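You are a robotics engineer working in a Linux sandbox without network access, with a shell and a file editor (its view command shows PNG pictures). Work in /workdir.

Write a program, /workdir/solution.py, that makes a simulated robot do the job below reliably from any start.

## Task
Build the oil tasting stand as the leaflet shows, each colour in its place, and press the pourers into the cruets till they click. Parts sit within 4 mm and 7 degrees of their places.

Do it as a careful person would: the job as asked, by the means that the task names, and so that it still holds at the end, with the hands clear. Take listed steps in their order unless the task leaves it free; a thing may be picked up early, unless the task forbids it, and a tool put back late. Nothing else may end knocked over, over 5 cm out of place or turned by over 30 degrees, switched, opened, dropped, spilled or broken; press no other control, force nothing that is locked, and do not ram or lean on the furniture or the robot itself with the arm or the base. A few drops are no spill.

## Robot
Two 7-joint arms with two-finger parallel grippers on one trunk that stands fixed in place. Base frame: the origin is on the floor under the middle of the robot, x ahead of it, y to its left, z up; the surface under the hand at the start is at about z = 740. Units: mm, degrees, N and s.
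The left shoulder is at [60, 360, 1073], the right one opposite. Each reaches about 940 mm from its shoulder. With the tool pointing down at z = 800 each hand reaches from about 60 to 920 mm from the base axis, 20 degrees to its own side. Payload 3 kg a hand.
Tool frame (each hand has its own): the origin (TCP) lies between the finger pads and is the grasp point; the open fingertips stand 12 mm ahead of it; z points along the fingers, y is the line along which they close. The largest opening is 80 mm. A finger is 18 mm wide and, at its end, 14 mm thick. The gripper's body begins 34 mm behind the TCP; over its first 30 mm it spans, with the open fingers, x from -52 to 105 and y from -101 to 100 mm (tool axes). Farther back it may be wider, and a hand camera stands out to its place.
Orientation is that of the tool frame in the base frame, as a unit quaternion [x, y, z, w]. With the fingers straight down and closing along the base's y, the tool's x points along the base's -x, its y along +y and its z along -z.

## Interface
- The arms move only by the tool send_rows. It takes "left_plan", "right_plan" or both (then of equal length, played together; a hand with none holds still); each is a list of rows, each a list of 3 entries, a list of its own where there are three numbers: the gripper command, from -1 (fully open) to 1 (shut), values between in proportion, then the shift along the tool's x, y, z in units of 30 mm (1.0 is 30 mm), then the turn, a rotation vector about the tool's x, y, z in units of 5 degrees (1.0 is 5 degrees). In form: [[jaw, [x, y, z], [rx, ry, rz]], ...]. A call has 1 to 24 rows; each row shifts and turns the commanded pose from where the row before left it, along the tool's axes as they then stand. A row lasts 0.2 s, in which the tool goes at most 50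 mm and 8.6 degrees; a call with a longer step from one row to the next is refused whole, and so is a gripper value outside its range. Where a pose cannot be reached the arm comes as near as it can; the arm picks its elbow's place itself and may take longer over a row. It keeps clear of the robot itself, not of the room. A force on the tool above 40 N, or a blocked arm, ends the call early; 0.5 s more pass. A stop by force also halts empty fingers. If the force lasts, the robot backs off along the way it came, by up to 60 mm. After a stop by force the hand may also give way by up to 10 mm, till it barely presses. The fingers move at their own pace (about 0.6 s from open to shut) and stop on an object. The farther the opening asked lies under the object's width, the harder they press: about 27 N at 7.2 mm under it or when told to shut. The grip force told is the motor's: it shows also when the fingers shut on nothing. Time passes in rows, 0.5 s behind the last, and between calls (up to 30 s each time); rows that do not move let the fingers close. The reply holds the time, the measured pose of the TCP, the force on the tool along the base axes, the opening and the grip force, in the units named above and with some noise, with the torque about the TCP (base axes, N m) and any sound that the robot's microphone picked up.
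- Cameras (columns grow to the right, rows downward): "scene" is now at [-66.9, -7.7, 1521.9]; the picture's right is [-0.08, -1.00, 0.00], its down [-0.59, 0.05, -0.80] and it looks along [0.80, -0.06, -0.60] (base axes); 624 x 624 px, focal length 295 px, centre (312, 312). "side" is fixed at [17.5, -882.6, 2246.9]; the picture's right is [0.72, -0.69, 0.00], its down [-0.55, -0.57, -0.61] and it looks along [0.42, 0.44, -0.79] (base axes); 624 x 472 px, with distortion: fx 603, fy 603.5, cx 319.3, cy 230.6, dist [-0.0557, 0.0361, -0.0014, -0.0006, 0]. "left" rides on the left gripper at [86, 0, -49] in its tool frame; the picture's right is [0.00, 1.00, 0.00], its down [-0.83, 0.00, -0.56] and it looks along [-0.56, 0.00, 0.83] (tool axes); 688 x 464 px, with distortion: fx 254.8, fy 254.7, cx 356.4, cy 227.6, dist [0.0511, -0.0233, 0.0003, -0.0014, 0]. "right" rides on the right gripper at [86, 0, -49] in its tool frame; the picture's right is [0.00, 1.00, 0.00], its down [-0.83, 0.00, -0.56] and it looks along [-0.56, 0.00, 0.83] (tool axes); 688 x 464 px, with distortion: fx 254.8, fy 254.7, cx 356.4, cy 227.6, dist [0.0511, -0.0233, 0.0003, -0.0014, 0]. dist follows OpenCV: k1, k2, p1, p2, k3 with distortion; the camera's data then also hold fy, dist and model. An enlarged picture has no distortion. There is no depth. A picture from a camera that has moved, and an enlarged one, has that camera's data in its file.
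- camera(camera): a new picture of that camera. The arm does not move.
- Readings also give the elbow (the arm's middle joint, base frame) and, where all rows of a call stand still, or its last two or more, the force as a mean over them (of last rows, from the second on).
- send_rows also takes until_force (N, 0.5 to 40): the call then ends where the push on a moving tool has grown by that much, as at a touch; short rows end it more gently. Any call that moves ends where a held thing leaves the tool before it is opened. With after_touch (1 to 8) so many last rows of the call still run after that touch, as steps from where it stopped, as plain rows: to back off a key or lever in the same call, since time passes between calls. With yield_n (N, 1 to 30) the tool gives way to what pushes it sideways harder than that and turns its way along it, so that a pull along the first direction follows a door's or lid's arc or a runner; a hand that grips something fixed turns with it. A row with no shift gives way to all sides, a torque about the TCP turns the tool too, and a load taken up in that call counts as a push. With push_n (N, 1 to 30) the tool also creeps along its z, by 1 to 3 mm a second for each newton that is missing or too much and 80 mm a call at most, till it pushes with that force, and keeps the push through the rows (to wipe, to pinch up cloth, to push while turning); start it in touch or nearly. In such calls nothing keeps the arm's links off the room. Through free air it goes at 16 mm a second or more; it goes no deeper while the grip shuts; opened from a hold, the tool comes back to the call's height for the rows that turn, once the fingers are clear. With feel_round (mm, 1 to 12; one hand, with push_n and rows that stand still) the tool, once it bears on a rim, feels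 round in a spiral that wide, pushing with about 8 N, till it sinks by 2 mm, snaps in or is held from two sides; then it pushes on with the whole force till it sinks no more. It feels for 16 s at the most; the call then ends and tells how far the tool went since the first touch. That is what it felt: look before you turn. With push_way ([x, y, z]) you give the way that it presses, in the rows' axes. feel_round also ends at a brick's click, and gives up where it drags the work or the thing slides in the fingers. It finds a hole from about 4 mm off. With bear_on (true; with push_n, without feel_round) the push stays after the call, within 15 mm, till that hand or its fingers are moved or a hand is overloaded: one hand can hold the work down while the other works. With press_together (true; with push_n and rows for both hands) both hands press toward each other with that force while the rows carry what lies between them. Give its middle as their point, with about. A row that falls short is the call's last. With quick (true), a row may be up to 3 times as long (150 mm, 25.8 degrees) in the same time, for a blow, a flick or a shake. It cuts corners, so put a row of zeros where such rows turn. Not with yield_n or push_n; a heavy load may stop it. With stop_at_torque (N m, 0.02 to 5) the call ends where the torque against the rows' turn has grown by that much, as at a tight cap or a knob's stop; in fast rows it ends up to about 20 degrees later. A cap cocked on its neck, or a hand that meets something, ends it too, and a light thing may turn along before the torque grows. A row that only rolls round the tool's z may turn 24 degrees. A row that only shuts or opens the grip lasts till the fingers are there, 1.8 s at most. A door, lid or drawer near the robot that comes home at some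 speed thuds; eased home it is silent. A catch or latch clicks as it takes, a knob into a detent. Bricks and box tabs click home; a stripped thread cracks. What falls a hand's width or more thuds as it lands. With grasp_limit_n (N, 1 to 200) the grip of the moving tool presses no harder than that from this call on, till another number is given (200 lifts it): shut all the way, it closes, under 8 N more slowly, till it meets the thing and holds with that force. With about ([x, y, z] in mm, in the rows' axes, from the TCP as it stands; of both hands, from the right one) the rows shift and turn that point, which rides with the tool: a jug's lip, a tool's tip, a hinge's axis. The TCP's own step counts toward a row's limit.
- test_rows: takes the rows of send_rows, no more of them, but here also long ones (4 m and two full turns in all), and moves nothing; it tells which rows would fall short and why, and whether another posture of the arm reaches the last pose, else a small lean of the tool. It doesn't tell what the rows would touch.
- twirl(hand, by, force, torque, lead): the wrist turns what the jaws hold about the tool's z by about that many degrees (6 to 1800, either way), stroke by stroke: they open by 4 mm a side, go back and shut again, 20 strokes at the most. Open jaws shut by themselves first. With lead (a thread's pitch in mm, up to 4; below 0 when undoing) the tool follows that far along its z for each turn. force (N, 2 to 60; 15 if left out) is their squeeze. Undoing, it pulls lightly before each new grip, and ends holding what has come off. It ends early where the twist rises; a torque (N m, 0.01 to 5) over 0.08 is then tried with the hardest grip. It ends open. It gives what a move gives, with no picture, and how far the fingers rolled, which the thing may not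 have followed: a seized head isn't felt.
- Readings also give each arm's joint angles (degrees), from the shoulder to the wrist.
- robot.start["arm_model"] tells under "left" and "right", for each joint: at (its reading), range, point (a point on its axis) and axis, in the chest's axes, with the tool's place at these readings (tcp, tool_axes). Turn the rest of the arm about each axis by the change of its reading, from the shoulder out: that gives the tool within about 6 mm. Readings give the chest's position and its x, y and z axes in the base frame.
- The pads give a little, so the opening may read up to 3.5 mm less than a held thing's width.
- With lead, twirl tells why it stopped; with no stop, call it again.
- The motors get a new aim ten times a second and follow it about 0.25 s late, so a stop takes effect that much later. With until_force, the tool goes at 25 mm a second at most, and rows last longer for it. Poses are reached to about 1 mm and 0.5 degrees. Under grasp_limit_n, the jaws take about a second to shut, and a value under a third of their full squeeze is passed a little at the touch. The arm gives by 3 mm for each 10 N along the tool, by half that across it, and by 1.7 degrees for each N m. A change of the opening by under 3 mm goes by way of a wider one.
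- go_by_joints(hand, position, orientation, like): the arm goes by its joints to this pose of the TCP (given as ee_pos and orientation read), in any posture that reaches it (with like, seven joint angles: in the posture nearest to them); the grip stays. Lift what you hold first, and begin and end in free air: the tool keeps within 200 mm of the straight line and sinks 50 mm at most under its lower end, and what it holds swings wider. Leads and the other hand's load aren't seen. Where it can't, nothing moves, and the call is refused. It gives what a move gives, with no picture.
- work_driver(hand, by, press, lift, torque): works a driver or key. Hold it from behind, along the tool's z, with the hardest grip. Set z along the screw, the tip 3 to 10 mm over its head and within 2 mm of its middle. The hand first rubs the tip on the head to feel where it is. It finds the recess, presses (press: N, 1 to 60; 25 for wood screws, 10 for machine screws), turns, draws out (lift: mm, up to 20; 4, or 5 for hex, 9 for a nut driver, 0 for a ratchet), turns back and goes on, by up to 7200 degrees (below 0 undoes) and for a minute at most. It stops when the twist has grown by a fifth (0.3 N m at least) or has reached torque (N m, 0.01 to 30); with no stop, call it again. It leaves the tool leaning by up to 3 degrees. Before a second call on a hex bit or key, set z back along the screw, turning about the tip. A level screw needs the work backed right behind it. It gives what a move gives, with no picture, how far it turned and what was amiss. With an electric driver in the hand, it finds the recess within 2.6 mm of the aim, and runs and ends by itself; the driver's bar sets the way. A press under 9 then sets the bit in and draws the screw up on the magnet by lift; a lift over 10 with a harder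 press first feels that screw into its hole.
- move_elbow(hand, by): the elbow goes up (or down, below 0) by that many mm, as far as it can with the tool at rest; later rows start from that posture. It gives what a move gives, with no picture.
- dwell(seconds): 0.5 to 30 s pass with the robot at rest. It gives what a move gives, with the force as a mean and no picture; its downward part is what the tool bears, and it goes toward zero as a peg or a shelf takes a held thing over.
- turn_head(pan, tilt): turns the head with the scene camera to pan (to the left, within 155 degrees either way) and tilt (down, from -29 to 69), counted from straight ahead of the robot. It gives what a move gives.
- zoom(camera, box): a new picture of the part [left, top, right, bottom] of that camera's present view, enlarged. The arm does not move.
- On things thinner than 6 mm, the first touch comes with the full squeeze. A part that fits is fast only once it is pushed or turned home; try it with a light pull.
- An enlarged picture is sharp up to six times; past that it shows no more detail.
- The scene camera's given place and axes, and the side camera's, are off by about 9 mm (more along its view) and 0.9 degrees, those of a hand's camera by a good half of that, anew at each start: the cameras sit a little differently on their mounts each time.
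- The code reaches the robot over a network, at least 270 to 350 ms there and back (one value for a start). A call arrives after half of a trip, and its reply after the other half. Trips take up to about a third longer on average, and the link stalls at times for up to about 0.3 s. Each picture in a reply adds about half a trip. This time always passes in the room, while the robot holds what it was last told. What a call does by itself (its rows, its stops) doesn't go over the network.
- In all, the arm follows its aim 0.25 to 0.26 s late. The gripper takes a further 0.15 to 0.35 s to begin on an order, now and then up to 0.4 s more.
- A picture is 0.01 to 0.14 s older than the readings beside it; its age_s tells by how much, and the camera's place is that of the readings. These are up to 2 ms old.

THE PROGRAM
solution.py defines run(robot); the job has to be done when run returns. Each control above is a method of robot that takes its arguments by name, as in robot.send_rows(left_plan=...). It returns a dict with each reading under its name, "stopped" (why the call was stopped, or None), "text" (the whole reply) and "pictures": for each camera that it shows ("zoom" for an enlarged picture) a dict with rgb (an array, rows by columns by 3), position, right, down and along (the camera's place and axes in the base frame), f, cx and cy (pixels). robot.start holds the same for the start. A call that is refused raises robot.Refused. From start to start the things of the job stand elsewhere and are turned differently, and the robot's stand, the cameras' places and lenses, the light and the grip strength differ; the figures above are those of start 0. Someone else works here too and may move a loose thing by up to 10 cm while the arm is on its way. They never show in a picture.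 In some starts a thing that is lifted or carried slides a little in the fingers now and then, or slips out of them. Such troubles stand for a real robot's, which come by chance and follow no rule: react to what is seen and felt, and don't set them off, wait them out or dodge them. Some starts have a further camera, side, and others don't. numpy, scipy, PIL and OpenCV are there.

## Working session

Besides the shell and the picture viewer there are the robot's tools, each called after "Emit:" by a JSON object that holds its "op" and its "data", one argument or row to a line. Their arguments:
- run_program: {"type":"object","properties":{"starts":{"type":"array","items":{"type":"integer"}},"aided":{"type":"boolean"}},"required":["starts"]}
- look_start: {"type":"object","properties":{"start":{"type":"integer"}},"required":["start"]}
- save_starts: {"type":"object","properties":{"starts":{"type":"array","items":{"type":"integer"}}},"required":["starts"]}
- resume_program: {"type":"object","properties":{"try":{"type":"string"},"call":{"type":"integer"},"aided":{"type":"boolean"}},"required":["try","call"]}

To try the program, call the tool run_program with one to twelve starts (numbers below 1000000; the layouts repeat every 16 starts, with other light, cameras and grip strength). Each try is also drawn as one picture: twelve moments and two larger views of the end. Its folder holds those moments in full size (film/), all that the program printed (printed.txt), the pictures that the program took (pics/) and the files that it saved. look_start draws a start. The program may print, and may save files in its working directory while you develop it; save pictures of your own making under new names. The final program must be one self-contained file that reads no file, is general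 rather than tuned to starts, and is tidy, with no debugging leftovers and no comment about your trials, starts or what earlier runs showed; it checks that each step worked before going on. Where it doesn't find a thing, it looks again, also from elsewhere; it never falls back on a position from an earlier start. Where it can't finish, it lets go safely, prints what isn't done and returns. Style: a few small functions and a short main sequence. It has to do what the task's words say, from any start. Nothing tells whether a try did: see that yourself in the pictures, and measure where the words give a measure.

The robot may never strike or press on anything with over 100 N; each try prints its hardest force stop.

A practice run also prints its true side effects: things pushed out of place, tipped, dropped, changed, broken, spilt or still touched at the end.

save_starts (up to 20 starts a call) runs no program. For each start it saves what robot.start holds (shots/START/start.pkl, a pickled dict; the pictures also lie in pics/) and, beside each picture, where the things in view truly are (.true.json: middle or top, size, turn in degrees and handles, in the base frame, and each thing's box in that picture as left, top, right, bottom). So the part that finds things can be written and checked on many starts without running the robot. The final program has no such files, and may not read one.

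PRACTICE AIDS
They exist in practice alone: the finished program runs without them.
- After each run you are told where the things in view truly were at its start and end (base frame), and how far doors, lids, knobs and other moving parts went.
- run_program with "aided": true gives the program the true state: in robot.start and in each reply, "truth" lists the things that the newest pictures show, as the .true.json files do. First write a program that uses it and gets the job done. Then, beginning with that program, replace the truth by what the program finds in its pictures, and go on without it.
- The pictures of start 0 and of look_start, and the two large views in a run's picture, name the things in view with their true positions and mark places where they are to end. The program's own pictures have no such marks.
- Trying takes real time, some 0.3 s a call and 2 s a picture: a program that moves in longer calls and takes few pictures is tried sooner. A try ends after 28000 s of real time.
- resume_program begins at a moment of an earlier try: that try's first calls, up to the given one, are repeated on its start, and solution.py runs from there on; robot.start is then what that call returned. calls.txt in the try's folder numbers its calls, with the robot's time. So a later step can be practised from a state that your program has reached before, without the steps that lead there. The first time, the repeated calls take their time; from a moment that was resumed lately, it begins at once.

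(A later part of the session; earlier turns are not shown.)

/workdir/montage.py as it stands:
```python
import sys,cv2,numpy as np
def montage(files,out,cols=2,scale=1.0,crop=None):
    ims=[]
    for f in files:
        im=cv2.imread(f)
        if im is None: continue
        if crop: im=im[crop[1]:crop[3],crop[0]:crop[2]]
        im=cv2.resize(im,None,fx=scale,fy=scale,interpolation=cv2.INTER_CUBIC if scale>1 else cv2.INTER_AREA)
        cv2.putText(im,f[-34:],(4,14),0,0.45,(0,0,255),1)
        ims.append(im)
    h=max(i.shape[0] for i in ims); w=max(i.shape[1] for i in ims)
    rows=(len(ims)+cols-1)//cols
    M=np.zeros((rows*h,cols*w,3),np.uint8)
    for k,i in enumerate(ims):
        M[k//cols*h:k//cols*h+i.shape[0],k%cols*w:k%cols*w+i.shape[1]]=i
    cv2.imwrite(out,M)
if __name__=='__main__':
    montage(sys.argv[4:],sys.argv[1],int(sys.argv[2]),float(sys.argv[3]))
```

View /workdir/v/a.png

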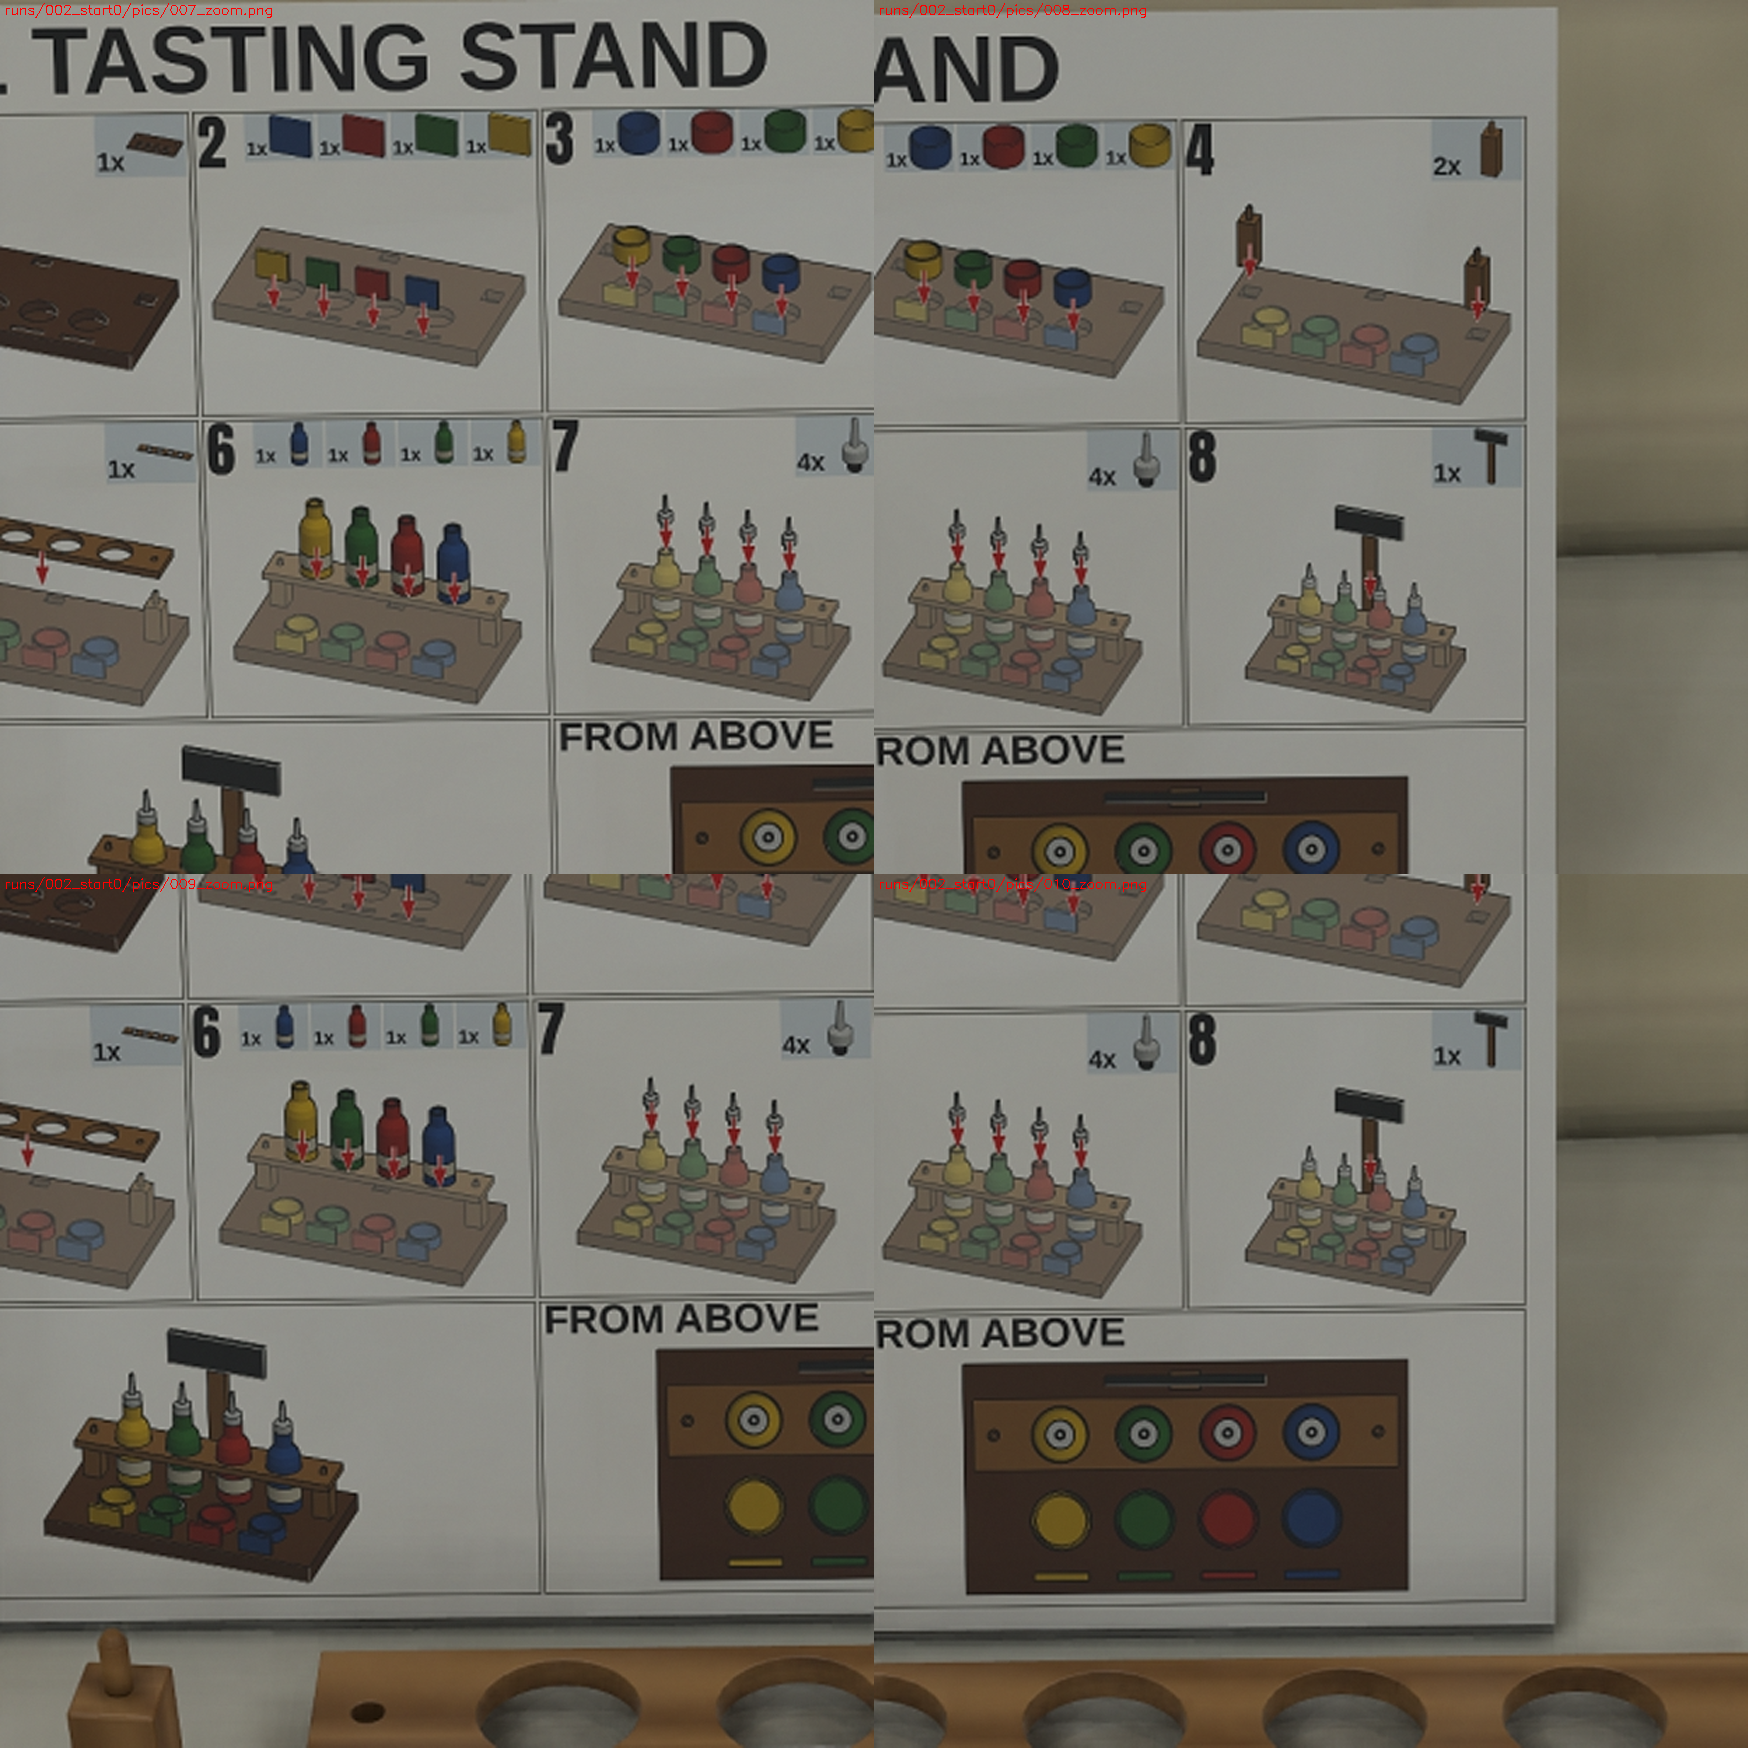

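View /workdir/v/b.png

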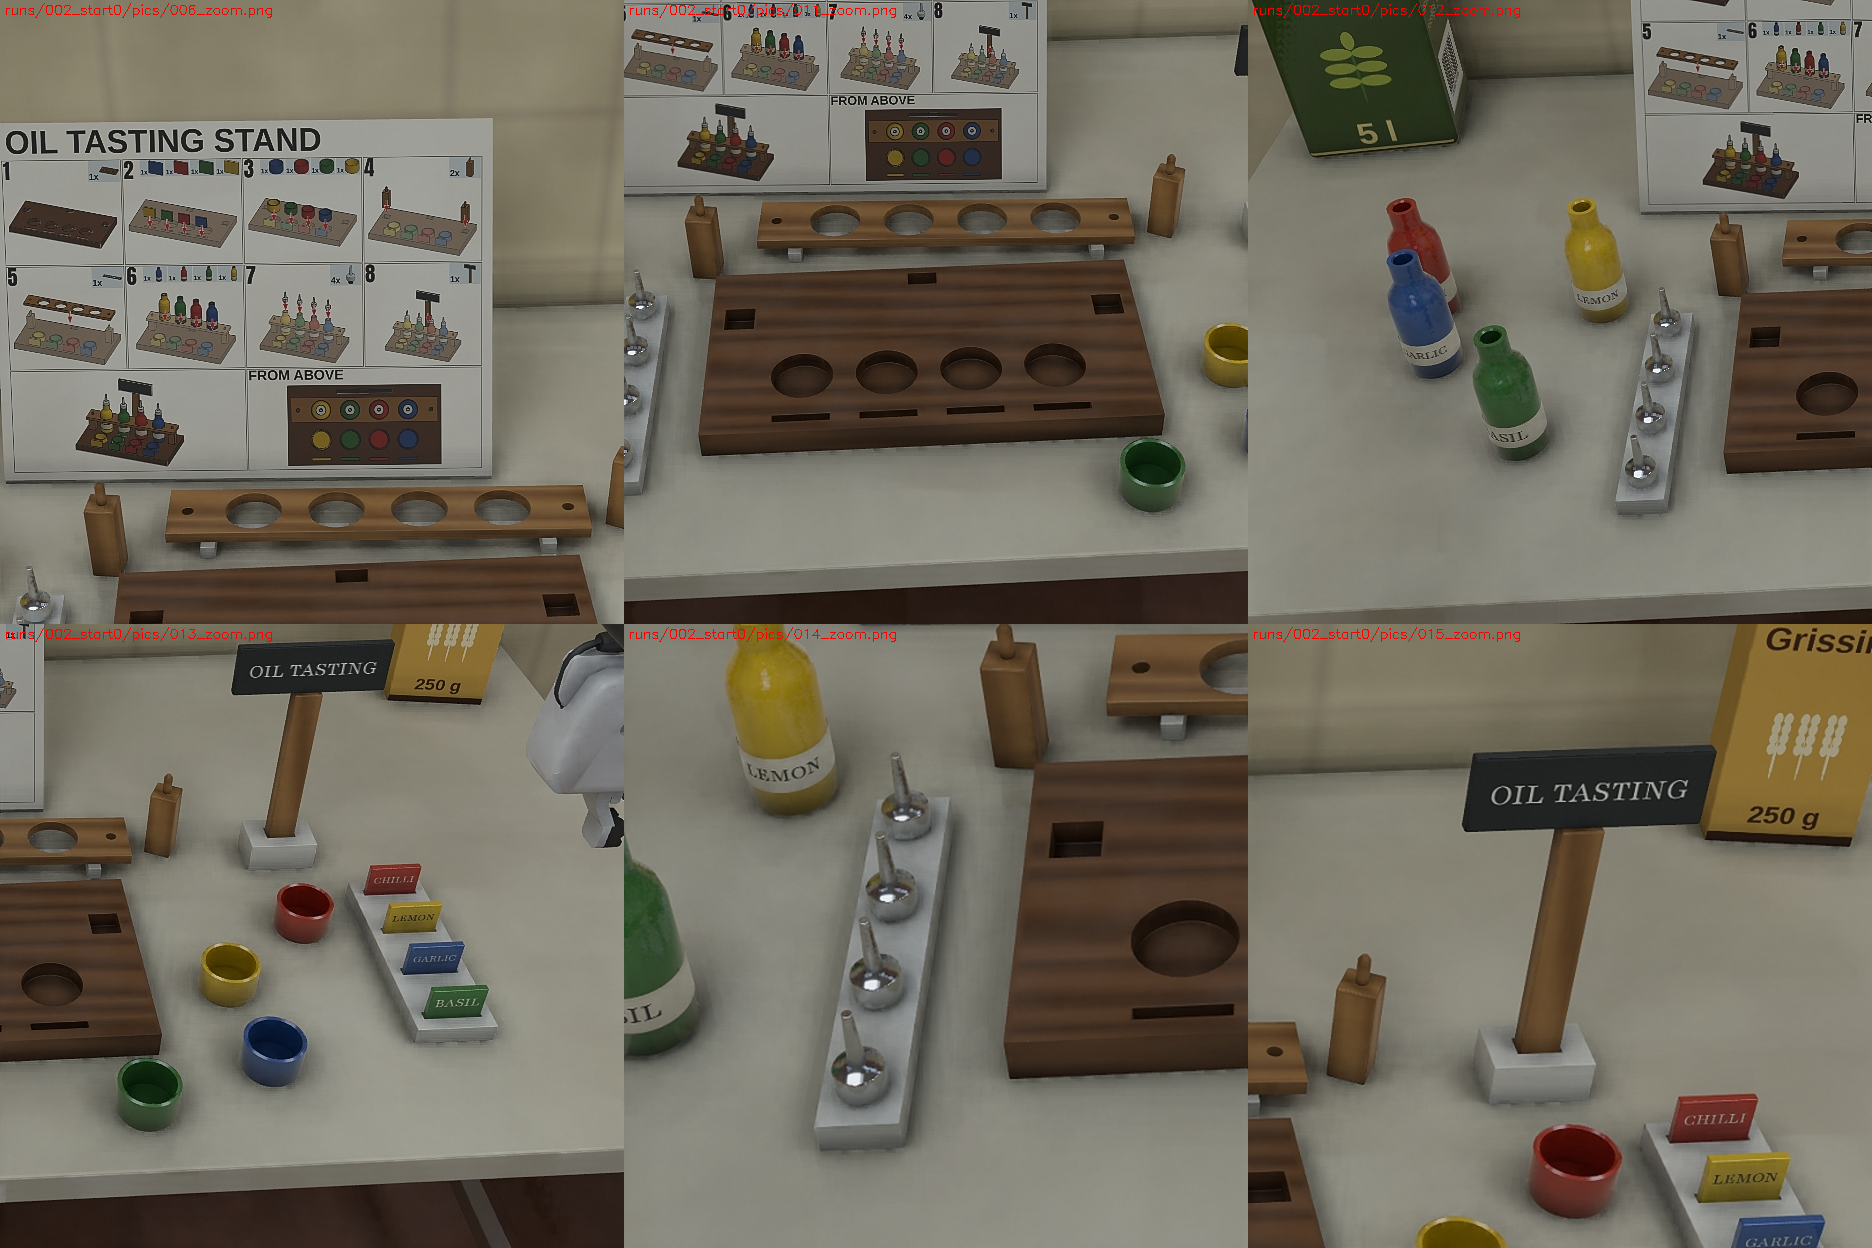

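View /workdir/v/c.png

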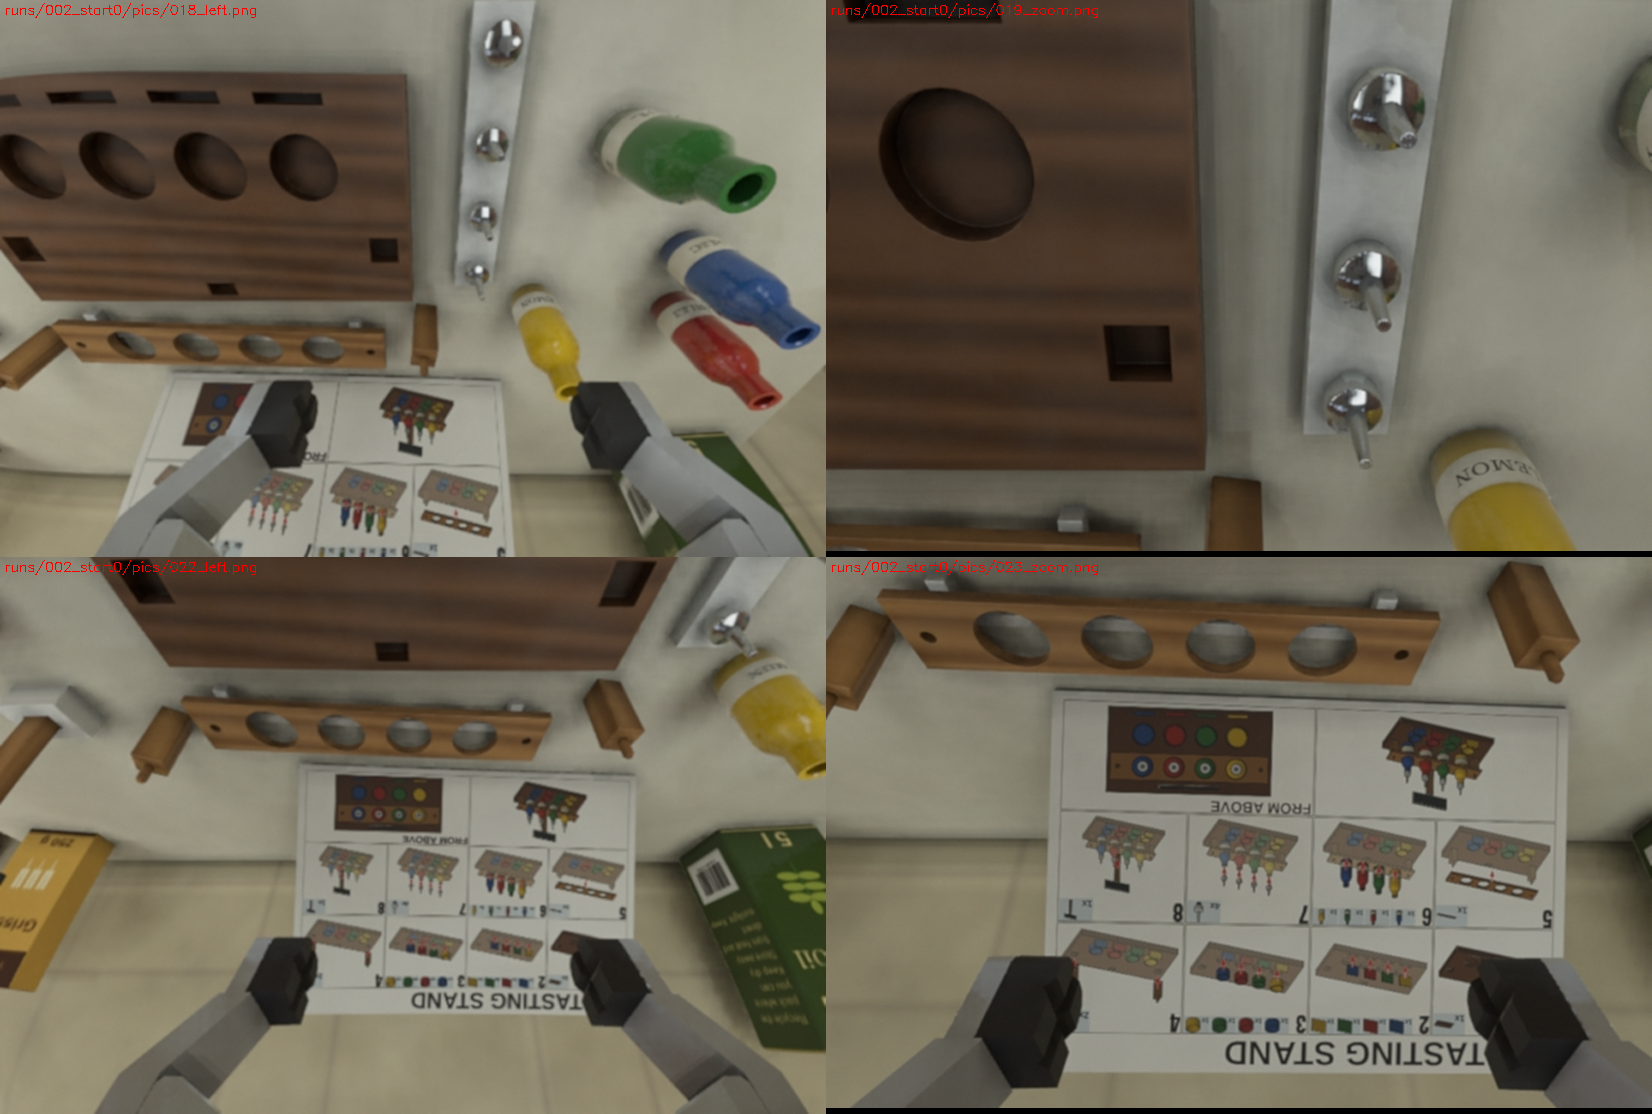

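```bash
cd /workdir; cat > solution.py <<'E'
import numpy as np, cv2, time, pickle
from scipy.spatial.transform import Rotation as Rot
DOWN=Rot.from_quat([0,1,0,0])
def ori(yaw=0,pitch=0,flip=180):
    return Rot.from_euler('z',yaw,degrees=True)*Rot.from_euler('y',-pitch,degrees=True)*DOWN*Rot.from_euler('z',flip,degrees=True)
def run(robot):
    st={'r':robot.start}; LOG=[]
    def move(hand,p,R,jaw=-1,fix=0):
        r=st['r']; p0=np.array(r[hand+'_ee_pos']); R0=Rot.from_quat(r[hand+'_orientation'])
        rv=(R0.inv()*R).as_rotvec(); d=np.array(p)-p0
        n=int(max(1,np.ceil(np.linalg.norm(d)/45),np.ceil(np.degrees(np.linalg.norm(rv))/8)))
        rows=[[jaw,((R0*Rot.from_rotvec(rv*i/n)).inv().apply(d/n)/30).tolist(),(np.degrees(rv)/n/5).tolist()] for i in range(n)]
        for k in range(0,n,24):
            st['r']=r=robot.send_rows(**{hand+'_plan':rows[k:k+24]})
        e=np.array(r[hand+'_ee_pos'])-p
        print('move',hand,p,'err',e.round(1),np.degrees((R.inv()*Rot.from_quat(r[hand+'_orientation'])).as_rotvec()).round(2),r['stopped'],r[hand+'_joint angles'],r['time_s'])
        if fix: move(hand,p,R,jaw,fix-1)
    def shot(cam,box=None,tag=''):
        r=robot.zoom(camera=cam,box=box) if box else robot.camera(camera=cam)
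        p=r['pictures']['zoom' if box else cam]
        st['r2']=r
        LOG.append(dict(cam=cam,tag=tag,pic=p,r={k:v for k,v in r.items() if k!='pictures'},r0={k:v for k,v in st['r'].items() if k!='pictures'}))
        return p
    def wait(): st['r']=robot.dwell(seconds=0.5)
    move('left',[500,400,1050],ori(0,0,90)); move('left',[560,400,1050],ori(0,34))
    move('right',[500,-400,1050],ori(0,0,-90)); move('right',[560,-420,1080],ori(0,34))
    c=shot('scene'); print(st['r2'].keys())
    shot('scene',[240,290,380,430],'board')
    for hand,s in (('left',1),('right',-1)):
        for p,y,pt in [([690,-55,930],0,34),([690,-55+s*100,900],-s*30,34),([640,-55+s*80,900],s*40,20),([600,-55,900],0,65),([700,-55+s*60,880],s*80,5)]:
            move(hand,p,ori(y,pt),fix=1); wait(); print('   after wait',st['r'][hand+'_ee_pos'])
            shot(hand,[106,47,606,387],'board')
            if y==0 and pt==34:
                for u in (206,356,506):
                    for v in (160,280): shot(hand,[u-90,v-65,u+90,v+65],'board')
        move(hand,[560,s*420,1050],ori(0,34))
    # hand seen from the side
    move('left',[600,130,1000],ori(0,0),jaw=0.2)
    move('right',[600,-200,900],ori(90,90,180)*Rot.from_euler('z',0,degrees=True)) if False else None
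    move('right',[600,-150,1000],ori(0,0)); 
    shot('scene'); 
    pickle.dump(LOG,open('log.pkl','wb'))
E
```

```text
(no output)
```

Emit:
{"op": "run_program", "data": {
  "starts": [0],
  "aided": true
}}

```text
start 0: the program ran to its end; ended at 93 s after 63 calls; force stops 0; side effects: none; picture: runs/003_start0/film.png
truly, at the start (base frame, mm): oak post middle [848.0, 141.0, 782.0], turned -98.0 degrees; oak post middle [883.0, -281.0, 782.0], turned -118.0 degrees; cruet rail middle [883.0, -76.0, 757.0], turned -92.0 degrees; lemon oil cruet middle [827.0, 255.0, 797.0], turned -85.0 degrees; dipping dish middle [695.0, -300.0, 755.0], turned -79.0 degrees; lemon tile middle [740.0, -465.0, 765.0], turned -90.0 degrees; basil oil cruet middle [668.0, 295.0, 797.0], turned -106.0 degrees; dipping dish middle [572.0, -210.0, 755.0], turned -115.0 degrees; basil tile middle [640.0, -465.0, 765.0], turned -90.0 degrees; chilli oil cruet middle [836.0, 407.0, 797.0], turned -83.0 degrees; dipping dish middle [766.0, -381.0, 755.0], turned -80.0 degrees; chilli tile middle [790.0, -465.0, 765.0], turned -90.0 degrees; garlic oil cruet middle [766.0, 386.0, 797.0], turned -90.0 degrees; dipping dish middle [609.0, -314.0, 755.0], turned -100.0 degrees; garlic tile middle [690.0, -465.0, 765.0], turned -90.0 degrees; tasting sign middle [865.0, -385.0, 855.0], turned -90.0 degrees
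truly, at the end (base frame, mm): oak post middle [848.0, 141.0, 782.0], turned -98.0 degrees; oak post middle [883.0, -281.0, 782.0], turned -118.0 degrees; cruet rail middle [883.0, -76.0, 757.0], turned -92.0 degrees; lemon oil cruet middle [827.0, 255.0, 797.0], turned -85.0 degrees; dipping dish middle [695.0, -300.0, 755.0], turned -79.0 degrees; lemon tile middle [740.0, -465.0, 765.0], turned -90.0 degrees; basil oil cruet middle [668.0, 295.0, 797.0], turned -106.0 degrees; dipping dish middle [572.0, -210.0, 755.0], turned -115.0 degrees; basil tile middle [640.0, -465.0, 765.0], turned -90.0 degrees; chilli oil cruet middle [836.0, 407.0, 797.0], turned -83.0 degrees; dipping dish middle [766.0, -381.0, 755.0], turned -80.0 degrees; chilli tile middle [790.0, -465.0, 765.0], turned -90.0 degrees; garlic oil cruet middle [766.0, 386.0, 797.0], turned -90.0 degrees; dipping dish middle [609.0, -314.0, 755.0], turned -100.0 degrees; garlic tile middle [690.0, -465.0, 765.0], turned -90.0 degrees; tasting sign middle [865.0, -385.0, 855.0], turned -90.0 degrees
6, 25.3, 900.7]
move left [600, -55, 900] err [ 0.1  0.1 -0.8] [-0.32 -0.07  0.07] None [64.8, 32.3, -24.1, 112.1, -109.0, 33.2, -33.1] 37.5
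move left [600, -55, 900] err [ 0.2 -0.3  1.1] [-0.25 -0.07 -0.03] None [64.8, 32.1, -24.1, 112.1, -108.8, 33.1, -33.4] 38.6
   after wait [600.1, -55.2, 900.8]
move left [700, 5, 880] err [1.1 2.  0.9] [-0.18  0.22 -0.27] None [27.3, 46.0, 3.6, 77.7, -8.9, 58.3, -65.2] 44.1
move left [700, 5, 880] err [ 0.   0.5 -0.6] [ 0.18 -0.22 -0.09] None [27.1, 46.2, 3.9, 77.5, -8.6, 58.5, -65.4] 45.3
   after wait [700.2, 5.2, 879.1]
move left [560, 420, 1050] err [ 2.7 -4.8  2.8] [ 0.29 -0.17 -0.15] None [19.3, -17.2, -28.5, 151.9, -14.7, 10.2, -176.6] 50.9
move right [690, -55, 930] err [-3.4  2.7 -0.9] [-0.11  0.08 -0.03] None [38.0, 27.9, -14.1, 112.0, -40.1, 13.1, -115.7] 53.9
move right [690, -55, 930] err [ 1.8 -1.3  0.6] [ 0.03  0.19 -0.11] None [37.0, 28.1, -13.7, 111.7, -39.7, 12.8, -116.8] 55.0
   after wait [691.8, -56.4, 930.8]
move right [690, -155, 900] err [1.1 0.2 0.2] [ 0.07 -0.01 -0.06] None [-12.3, 30.9, 25.0, 120.8, -39.1, -1.2, -164.9] 62.4
move right [690, -155, 900] err [-0.5 -0.3  0.2] [ 0.07 -0.01 -0.06] None [-12.2, 30.7, 24.9, 121.2, -39.2, -1.4, -164.7] 64.2
   after wait [689.5, -155.3, 900.2]
move right [640, -135, 900] err [0.6 0.  0.9] [ 0.26 -0.01  0.19] None [34.7, 23.0, -11.6, 117.3, -24.7, 33.4, -95.6] 68.9
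move right [640, -135, 900] err [0.8 0.  0.2] [-0.09 -0.11 -0.13] None [34.7, 23.2, -11.5, 117.0, -24.6, 34.0, -95.9] 70.0
   after wait [640.9, -135.1, 900.6]
move right [600, -55, 900] err [-1.9  0.  -2.7] [-0.19  0.09 -0.12] None [69.5, 26.7, -36.2, 124.4, -126.8, 30.6, -17.3] 74.5
move right [600, -55, 900] err [ 0.5 -0.6  0. ] [-0.19  0.09 -0.12] None [69.3, 26.5, -36.4, 124.1, -126.8, 30.3, -17.7] 75.5
   after wait [600.5, -55.6, 899.8]
move right [700, -115, 880] err [ 0.1 -0.5  1.1] [-0.3  -0.39 -0.4 ] None [25.3, 37.1, -4.2, 93.5, -2.4, 50.8, -76.8] 81.0
move right [700, -115, 880] err [ 1.   0.6 -0.7] [0.19 0.22 0.1 ] None [25.8, 37.3, -4.6, 93.5, -3.0, 50.3, -75.8] 82.0
   after wait [701.2, -114.6, 879.8]
move right [560, -420, 1050] err [-1.1  1.8 -2.6] [ 0.22 -0.03  0.07] None [22.1, -17.8, -32.2, 152.8, -16.6, 9.2, -176.1] 87.0
move left [600, 130, 1000] err [-2.5  4.  -1.4] [-0.34  0.11  0.23] None [32.3, 10.4, -10.0, 116.5, 2.6, 53.1, -159.2] 90.0
move right [600, -150, 1000] err [-1.6 -3.5  3. ] [-0.11 -0.   -0.23] None [34.8, 9.3, -14.3, 117.5, 2.7, 53.5, -161.1] 92.3
```

```bash
cd /workdir; R=runs/003_start0; head -22 $R/printed.txt; ls $R $R/pics | tr '\n' ' '; python3 - <<'E'
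import pickle,cv2,numpy as np
L=pickle.load(open('/workdir/runs/003_start0/log.pkl','rb'))
from montage import *
for i,l in enumerate(L): 
    cv2.imwrite(f'v/l{i}.png',l['pic']['rgb'][:,:,::-1]); print(i,l['cam'],l['pic']['rgb'].shape,l['pic']['f'],l['pic']['position'],l['pic']['right'],l['r'].keys() if i==2 else '')
print(L[2]['r'])
montage([f'v/l{i}.png' for i in [0,2,3,6,9,10,11,12,len(L)-1]],'v/a.png',3,0.9)
E
```

```text
move left [500, 400, 1050] err [-1.   0.2 -1.2] [-0.08 -0.24  0.32] None [8.9, -17.4, -13.6, 140.5, -4.7, 56.5, -92.0] 3.1
move left [560, 400, 1050] err [1.1 0.  0.4] [ 0.61  0.08 -0.05] None [23.0, -17.8, -31.6, 152.3, -24.3, 9.9, -167.2] 6.4
move right [500, -400, 1050] err [ 0.4 -0.1  0.2] [-0.08  0.08 -0.16] None [11.8, -17.4, -16.3, 139.9, -5.9, 57.0, -90.7] 9.7
move right [560, -420, 1080] err [-0.3  0.5 -0.2] [-0.07 -0.03  0.22] None [26.2, -22.8, -36.4, 150.1, -25.0, 16.1, -169.7] 12.9
dict_keys(['stopped', 'text', 'taken', 'truth', 'pictures'])
move left [690, -55, 930] err [-3.7  1.6 -2.2] [-0.25 -0.17  0.04] None [34.7, 35.4, -0.9, 97.2, -44.9, 25.1, -108.6] 17.8
move left [690, -55, 930] err [-0.8 -0.6  1.3] [-0.25 -0.17  0.04] None [34.5, 35.6, -0.5, 96.3, -44.4, 25.8, -109.3] 18.9
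   after wait [689.9, -55.8, 931.5]
move left [690, 45, 900] err [ 0.1 -1.8  0.2] [0.23 0.25 0.15] None [6.2, 34.2, 16.3, 111.2, -45.5, 2.8, -148.2] 25.4
move left [690, 45, 900] err [ 0.9 -0.1  1.4] [ 0.1  -0.29 -0.3 ] None [4.9, 34.2, 17.9, 111.2, -44.6, 3.9, -149.2] 27.2
   after wait [690.9, 44.8, 901.3]
move left [640, 25, 900] err [-0.5  0.2  0.5] [ 0.06  0.11 -0.13] None [34.6, 30.4, -1.5, 103.5, -27.4, 43.5, -86.9] 31.9
move left [640, 25, 900] err [-0.4  0.3  0.8] [ 0.04  0.12 -0.03] None [34.5, 30.4, -1.4, 103.5, -27.4, 43.4, -87.0] 33.0
   after wait [639.6, 25.3, 900.7]
move left [600, -55, 900] err [ 0.1  0.1 -0.8] [-0.32 -0.07  0.07] None [64.8, 32.3, -24.1, 112.1, -109.0, 33.2, -33.1] 37.5
move left [600, -55, 900] err [ 0.2 -0.3  1.1] [-0.25 -0.07 -0.03] None [64.8, 32.1, -24.1, 112.1, -108.8, 33.1, -33.4] 38.6
   after wait [600.1, -55.2, 900.8]
move left [700, 5, 880] err [1.1 2.  0.9] [-0.18  0.22 -0.27] None [27.3, 46.0, 3.6, 77.7, -8.9, 58.3, -65.2] 44.1
move left [700, 5, 880] err [ 0.   0.5 -0.6] [ 0.18 -0.22 -0.09] None [27.1, 46.2, 3.9, 77.5, -8.6, 58.5, -65.4] 45.3
   after wait [700.2, 5.2, 879.1]
move left [560, 420, 1050] err [ 2.7 -4.8  2.8] [ 0.29 -0.17 -0.15] None [19.3, -17.2, -28.5, 151.9, -14.7, 10.2, -176.6] 50.9
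move right [690, -55, 930] err [-3.4  2.7 -0.9] [-0.11  0.08 -0.03] None [38.0, 27.9, -14.1, 112.0, -40.1, 13.1, -115.7] 53.9
runs/003_start0: calls.txt film film.png log.pkl pics printed.txt solution.py  runs/003_start0/pics: 000_left.json 000_left.png 000_right.json 000_right.png 000_scene.json 000_scene.png 000_side.json 000_side.png 007_scene.json 007_scene.png 008_zoom.json 008_zoom.png 013_zoom.json 013_zoom.png 014_zoom.json 014_zoom.png 015_zoom.json 015_zoom.png 016_zoom.json 016_zoom.png 017_zoom.json 017_zoom.png 018_zoom.json 018_zoom.png 019_zoom.json 019_zoom.png 024_zoom.json 024_zoom.png 029_zoom.json 029_zoom.png 034_zoom.json 034_zoom.png 039_zoom.json 039_zoom.png 046_zoom.json 046_zoom.png 047_zoom.json 047_zoom.png 048_zoom.json 048_zoom.png 049_zoom.json 049_zoom.png 050_zoom.json 050_zoom.png 051_zoom.json 051_zoom.png 052_zoom.json 052_zoom.png 057_zoom.json 057_zoom.png 062_zoom.json 062_zoom.png 067_zoom.json 067_zoom.png 072_zoom.json 072_zoom.png 078_scene.json 078_scene.png 0 scene (624, 624, 3) 295.0 [ -66.9   -7.7 1521.9] [-0.079  -0.9969  0.    ] 
1 scene (624, 624, 3) 1314.7 [ -66.9   -7.7 1521.9] [-0.079  -0.9969  0.    ] 
2 left (459, 688, 3) 349.7 [ 734.3  -55.3 1019.6] [-0.0046 -1.      0.0029] dict_keys(['stopped', 'text', '1.37 times; it has an f, cx and cy of its own', 'truth'])
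3 left (459, 688, 3) 911.2 [ 734.3  -55.3 1019.6] [-0.0046 -1.      0.0029] 
4 left (459, 688, 3) 909.0 [ 734.3  -55.3 1019.6] [-0.0046 -1.      0.0029] 
5 left (459, 688, 3) 909.0 [ 734.3  -55.3 1019.6] [-0.0046 -1.      0.0029] 
6 left (459, 688, 3) 906.8 [ 734.3  -55.3 1019.6] [-0.0046 -1.      0.0029] 
7 left (459, 688, 3) 910.4 [ 734.3  -55.3 1019.6] [-0.0046 -1.      0.0029] 
8 left (459, 688, 3) 908.3 [ 734.3  -55.3 1019.6] [-0.0046 -1.      0.0029] 
9 left (459, 688, 3) 349.7 [729.2  23.6 989.5] [-0.4972 -0.8676  0.0012] 
10 left (459, 688, 3) 349.7 [688.7  67.  975.8] [ 0.6425 -0.7663  0.0012] 
11 left (459, 688, 3) 349.7 [592.4 -54.4 999. ] [-0.0053 -1.      0.0024] 
12 left (459, 688, 3) 349.7 [714.5  85.7 934.8] [ 9.849e-01 -1.733e-01  2.000e-04] 
13 right (459, 688, 3) 349.7 [ 736.3  -56.5 1018.4] [ 1.5e-03 -1.0e+00  2.0e-04] 
14 right (459, 688, 3) 911.2 [ 736.3  -56.5 1018.4] [ 1.5e-03 -1.0e+00  2.0e-04] 
15 right (459, 688, 3) 909.0 [ 736.3  -56.5 1018.5] [ 1.5e-03 -1.0e+00  2.0e-04] 
16 right (459, 688, 3) 909.0 [ 736.3  -56.5 1018.4] [ 1.5e-03 -1.0e+00  2.0e-04] 
17 right (459, 688, 3) 906.8 [ 736.3  -56.5 1018.5] [ 1.5e-03 -1.0e+00  1.0e-04] 
18 right (459, 688, 3) 910.4 [ 736.3  -56.5 1018.5] [ 1.5e-03 -1.0e+00  2.0e-04] 
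19 right (459, 688, 3) 908.3 [ 736.3  -56.5 1018.5] [ 1.5e-03 -1.0e+00  2.0e-04] 
20 right (459, 688, 3) 349.7 [ 728.5 -133.4  987.7] [ 5.020e-01 -8.649e-01  2.000e-04] 
21 right (459, 688, 3) 349.7 [ 691.  -176.1  975. ] [-0.6418 -0.7668  0.0018] 
22 right (459, 688, 3) 349.7 [593.3 -55.3 997.5] [-0.0012 -1.      0.0035] 
23 right (459, 688, 3) 349.7 [ 715.6 -194.8  935.2] [-0.9851 -0.172  -0.0039] 
24 scene (624, 624, 3) 295.0 [ -66.9   -7.6 1521.9] [-0.0789 -0.9969  0.    ] 
{'stopped': None, 'text': '1.37 times; it has an f, cx and cy of its own', '1.37 times; it has an f, cx and cy of its own': '', 'truth': [{'name': 'oak post', 'centre': [848.0, 141.0, 782.0], 'size': [24.0, 24.0, 85.0], 'yaw': -98.0, 'tilt': 0, 'foot_top_z': [740.0, 825.0]}, {'name': 'oak post', 'centre': [883.0, -281.0, 782.0], 'size': [24.0, 24.0, 85.0], 'yaw': -118.0, 'tilt': 0, 'foot_top_z': [740.0, 825.0]}, {'name': 'cruet rail', 'centre': [883.0, -76.0, 757.0], 'size': [344.0, 58.0, 10.0], 'yaw': -92.0, 'tilt': 0, 'foot_top_z': [752.0, 762.0]}, {'name': 'lemon oil cruet', 'centre': [827.0, 255.0, 797.0], 'size': [44.0, 44.0, 115.0], 'yaw': -85.0, 'tilt': 0, 'foot_top_z': [740.0, 855.0]}, {'name': 'dipping dish', 'centre': [695.0, -300.0, 755.0], 'size': [48.0, 48.0, 30.0], 'yaw': -79.0, 'tilt': 0, 'foot_top_z': [740.0, 770.0]}, {'name': 'lemon tile', 'centre': [740.0, -465.0, 765.0], 'size': [44.0, 6.0, 40.0], 'yaw': -90.0, 'tilt': 0, 'foot_top_z': [745.0, 785.0]}, {'name': 'basil oil cruet', 'centre': [668.0, 295.0, 797.0], 'size': [44.0, 44.0, 115.0], 'yaw': -106.0, 'tilt': 0, 'foot_top_z': [740.0, 855.0]}, {'name': 'dipping dish', 'centre': [572.0, -210.0, 755.0], 'size': [48.0, 48.0, 30.0], 'yaw': -115.0, 'tilt': 0, 'foot_top_z': [740.0, 770.0]}, {'name': 'basil tile', 'centre': [640.0,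 -465.0, 765.0], 'size': [44.0, 6.0, 40.0], 'yaw': -90.0, 'tilt': 0, 'foot_top_z': [745.0, 785.0]}, {'name': 'chilli oil cruet', 'centre': [836.0, 407.0, 797.0], 'size': [44.0, 44.0, 115.0], 'yaw': -83.0, 'tilt': 0, 'foot_top_z': [740.0, 855.0]}, {'name': 'dipping dish', 'centre': [766.0, -381.0, 755.0], 'size': [48.0, 48.0, 30.0], 'yaw': -80.0, 'tilt': 0, 'foot_top_z': [740.0, 770.0]}, {'name': 'chilli tile', 'centre': [790.0, -465.0, 765.0], 'size': [44.0, 6.0, 40.0], 'yaw': -90.0, 'tilt': 0, 'foot_top_z': [745.0, 785.0]}, {'name': 'garlic oil cruet', 'centre': [766.0, 386.0, 797.0], 'size': [44.0, 44.0, 115.0], 'yaw': -90.0, 'tilt': 0, 'foot_top_z': [740.0, 855.0]}, {'name': 'dipping dish', 'centre': [609.0, -314.0, 755.0], 'size': [48.0, 48.0, 30.0], 'yaw': -100.0, 'tilt': 0, 'foot_top_z': [740.0, 770.0]}, {'name': 'garlic tile', 'centre': [690.0, -465.0, 765.0], 'size': [44.0, 6.0, 40.0], 'yaw': -90.0, 'tilt': 0, 'foot_top_z': [745.0, 785.0]}, {'name': 'tasting sign', 'centre': [865.0, -385.0, 855.0], 'size': [130.0, 14.0, 221.0], 'yaw': -90.0, 'tilt': 0, 'foot_top_z': [745.0, 966.0]}]}
```

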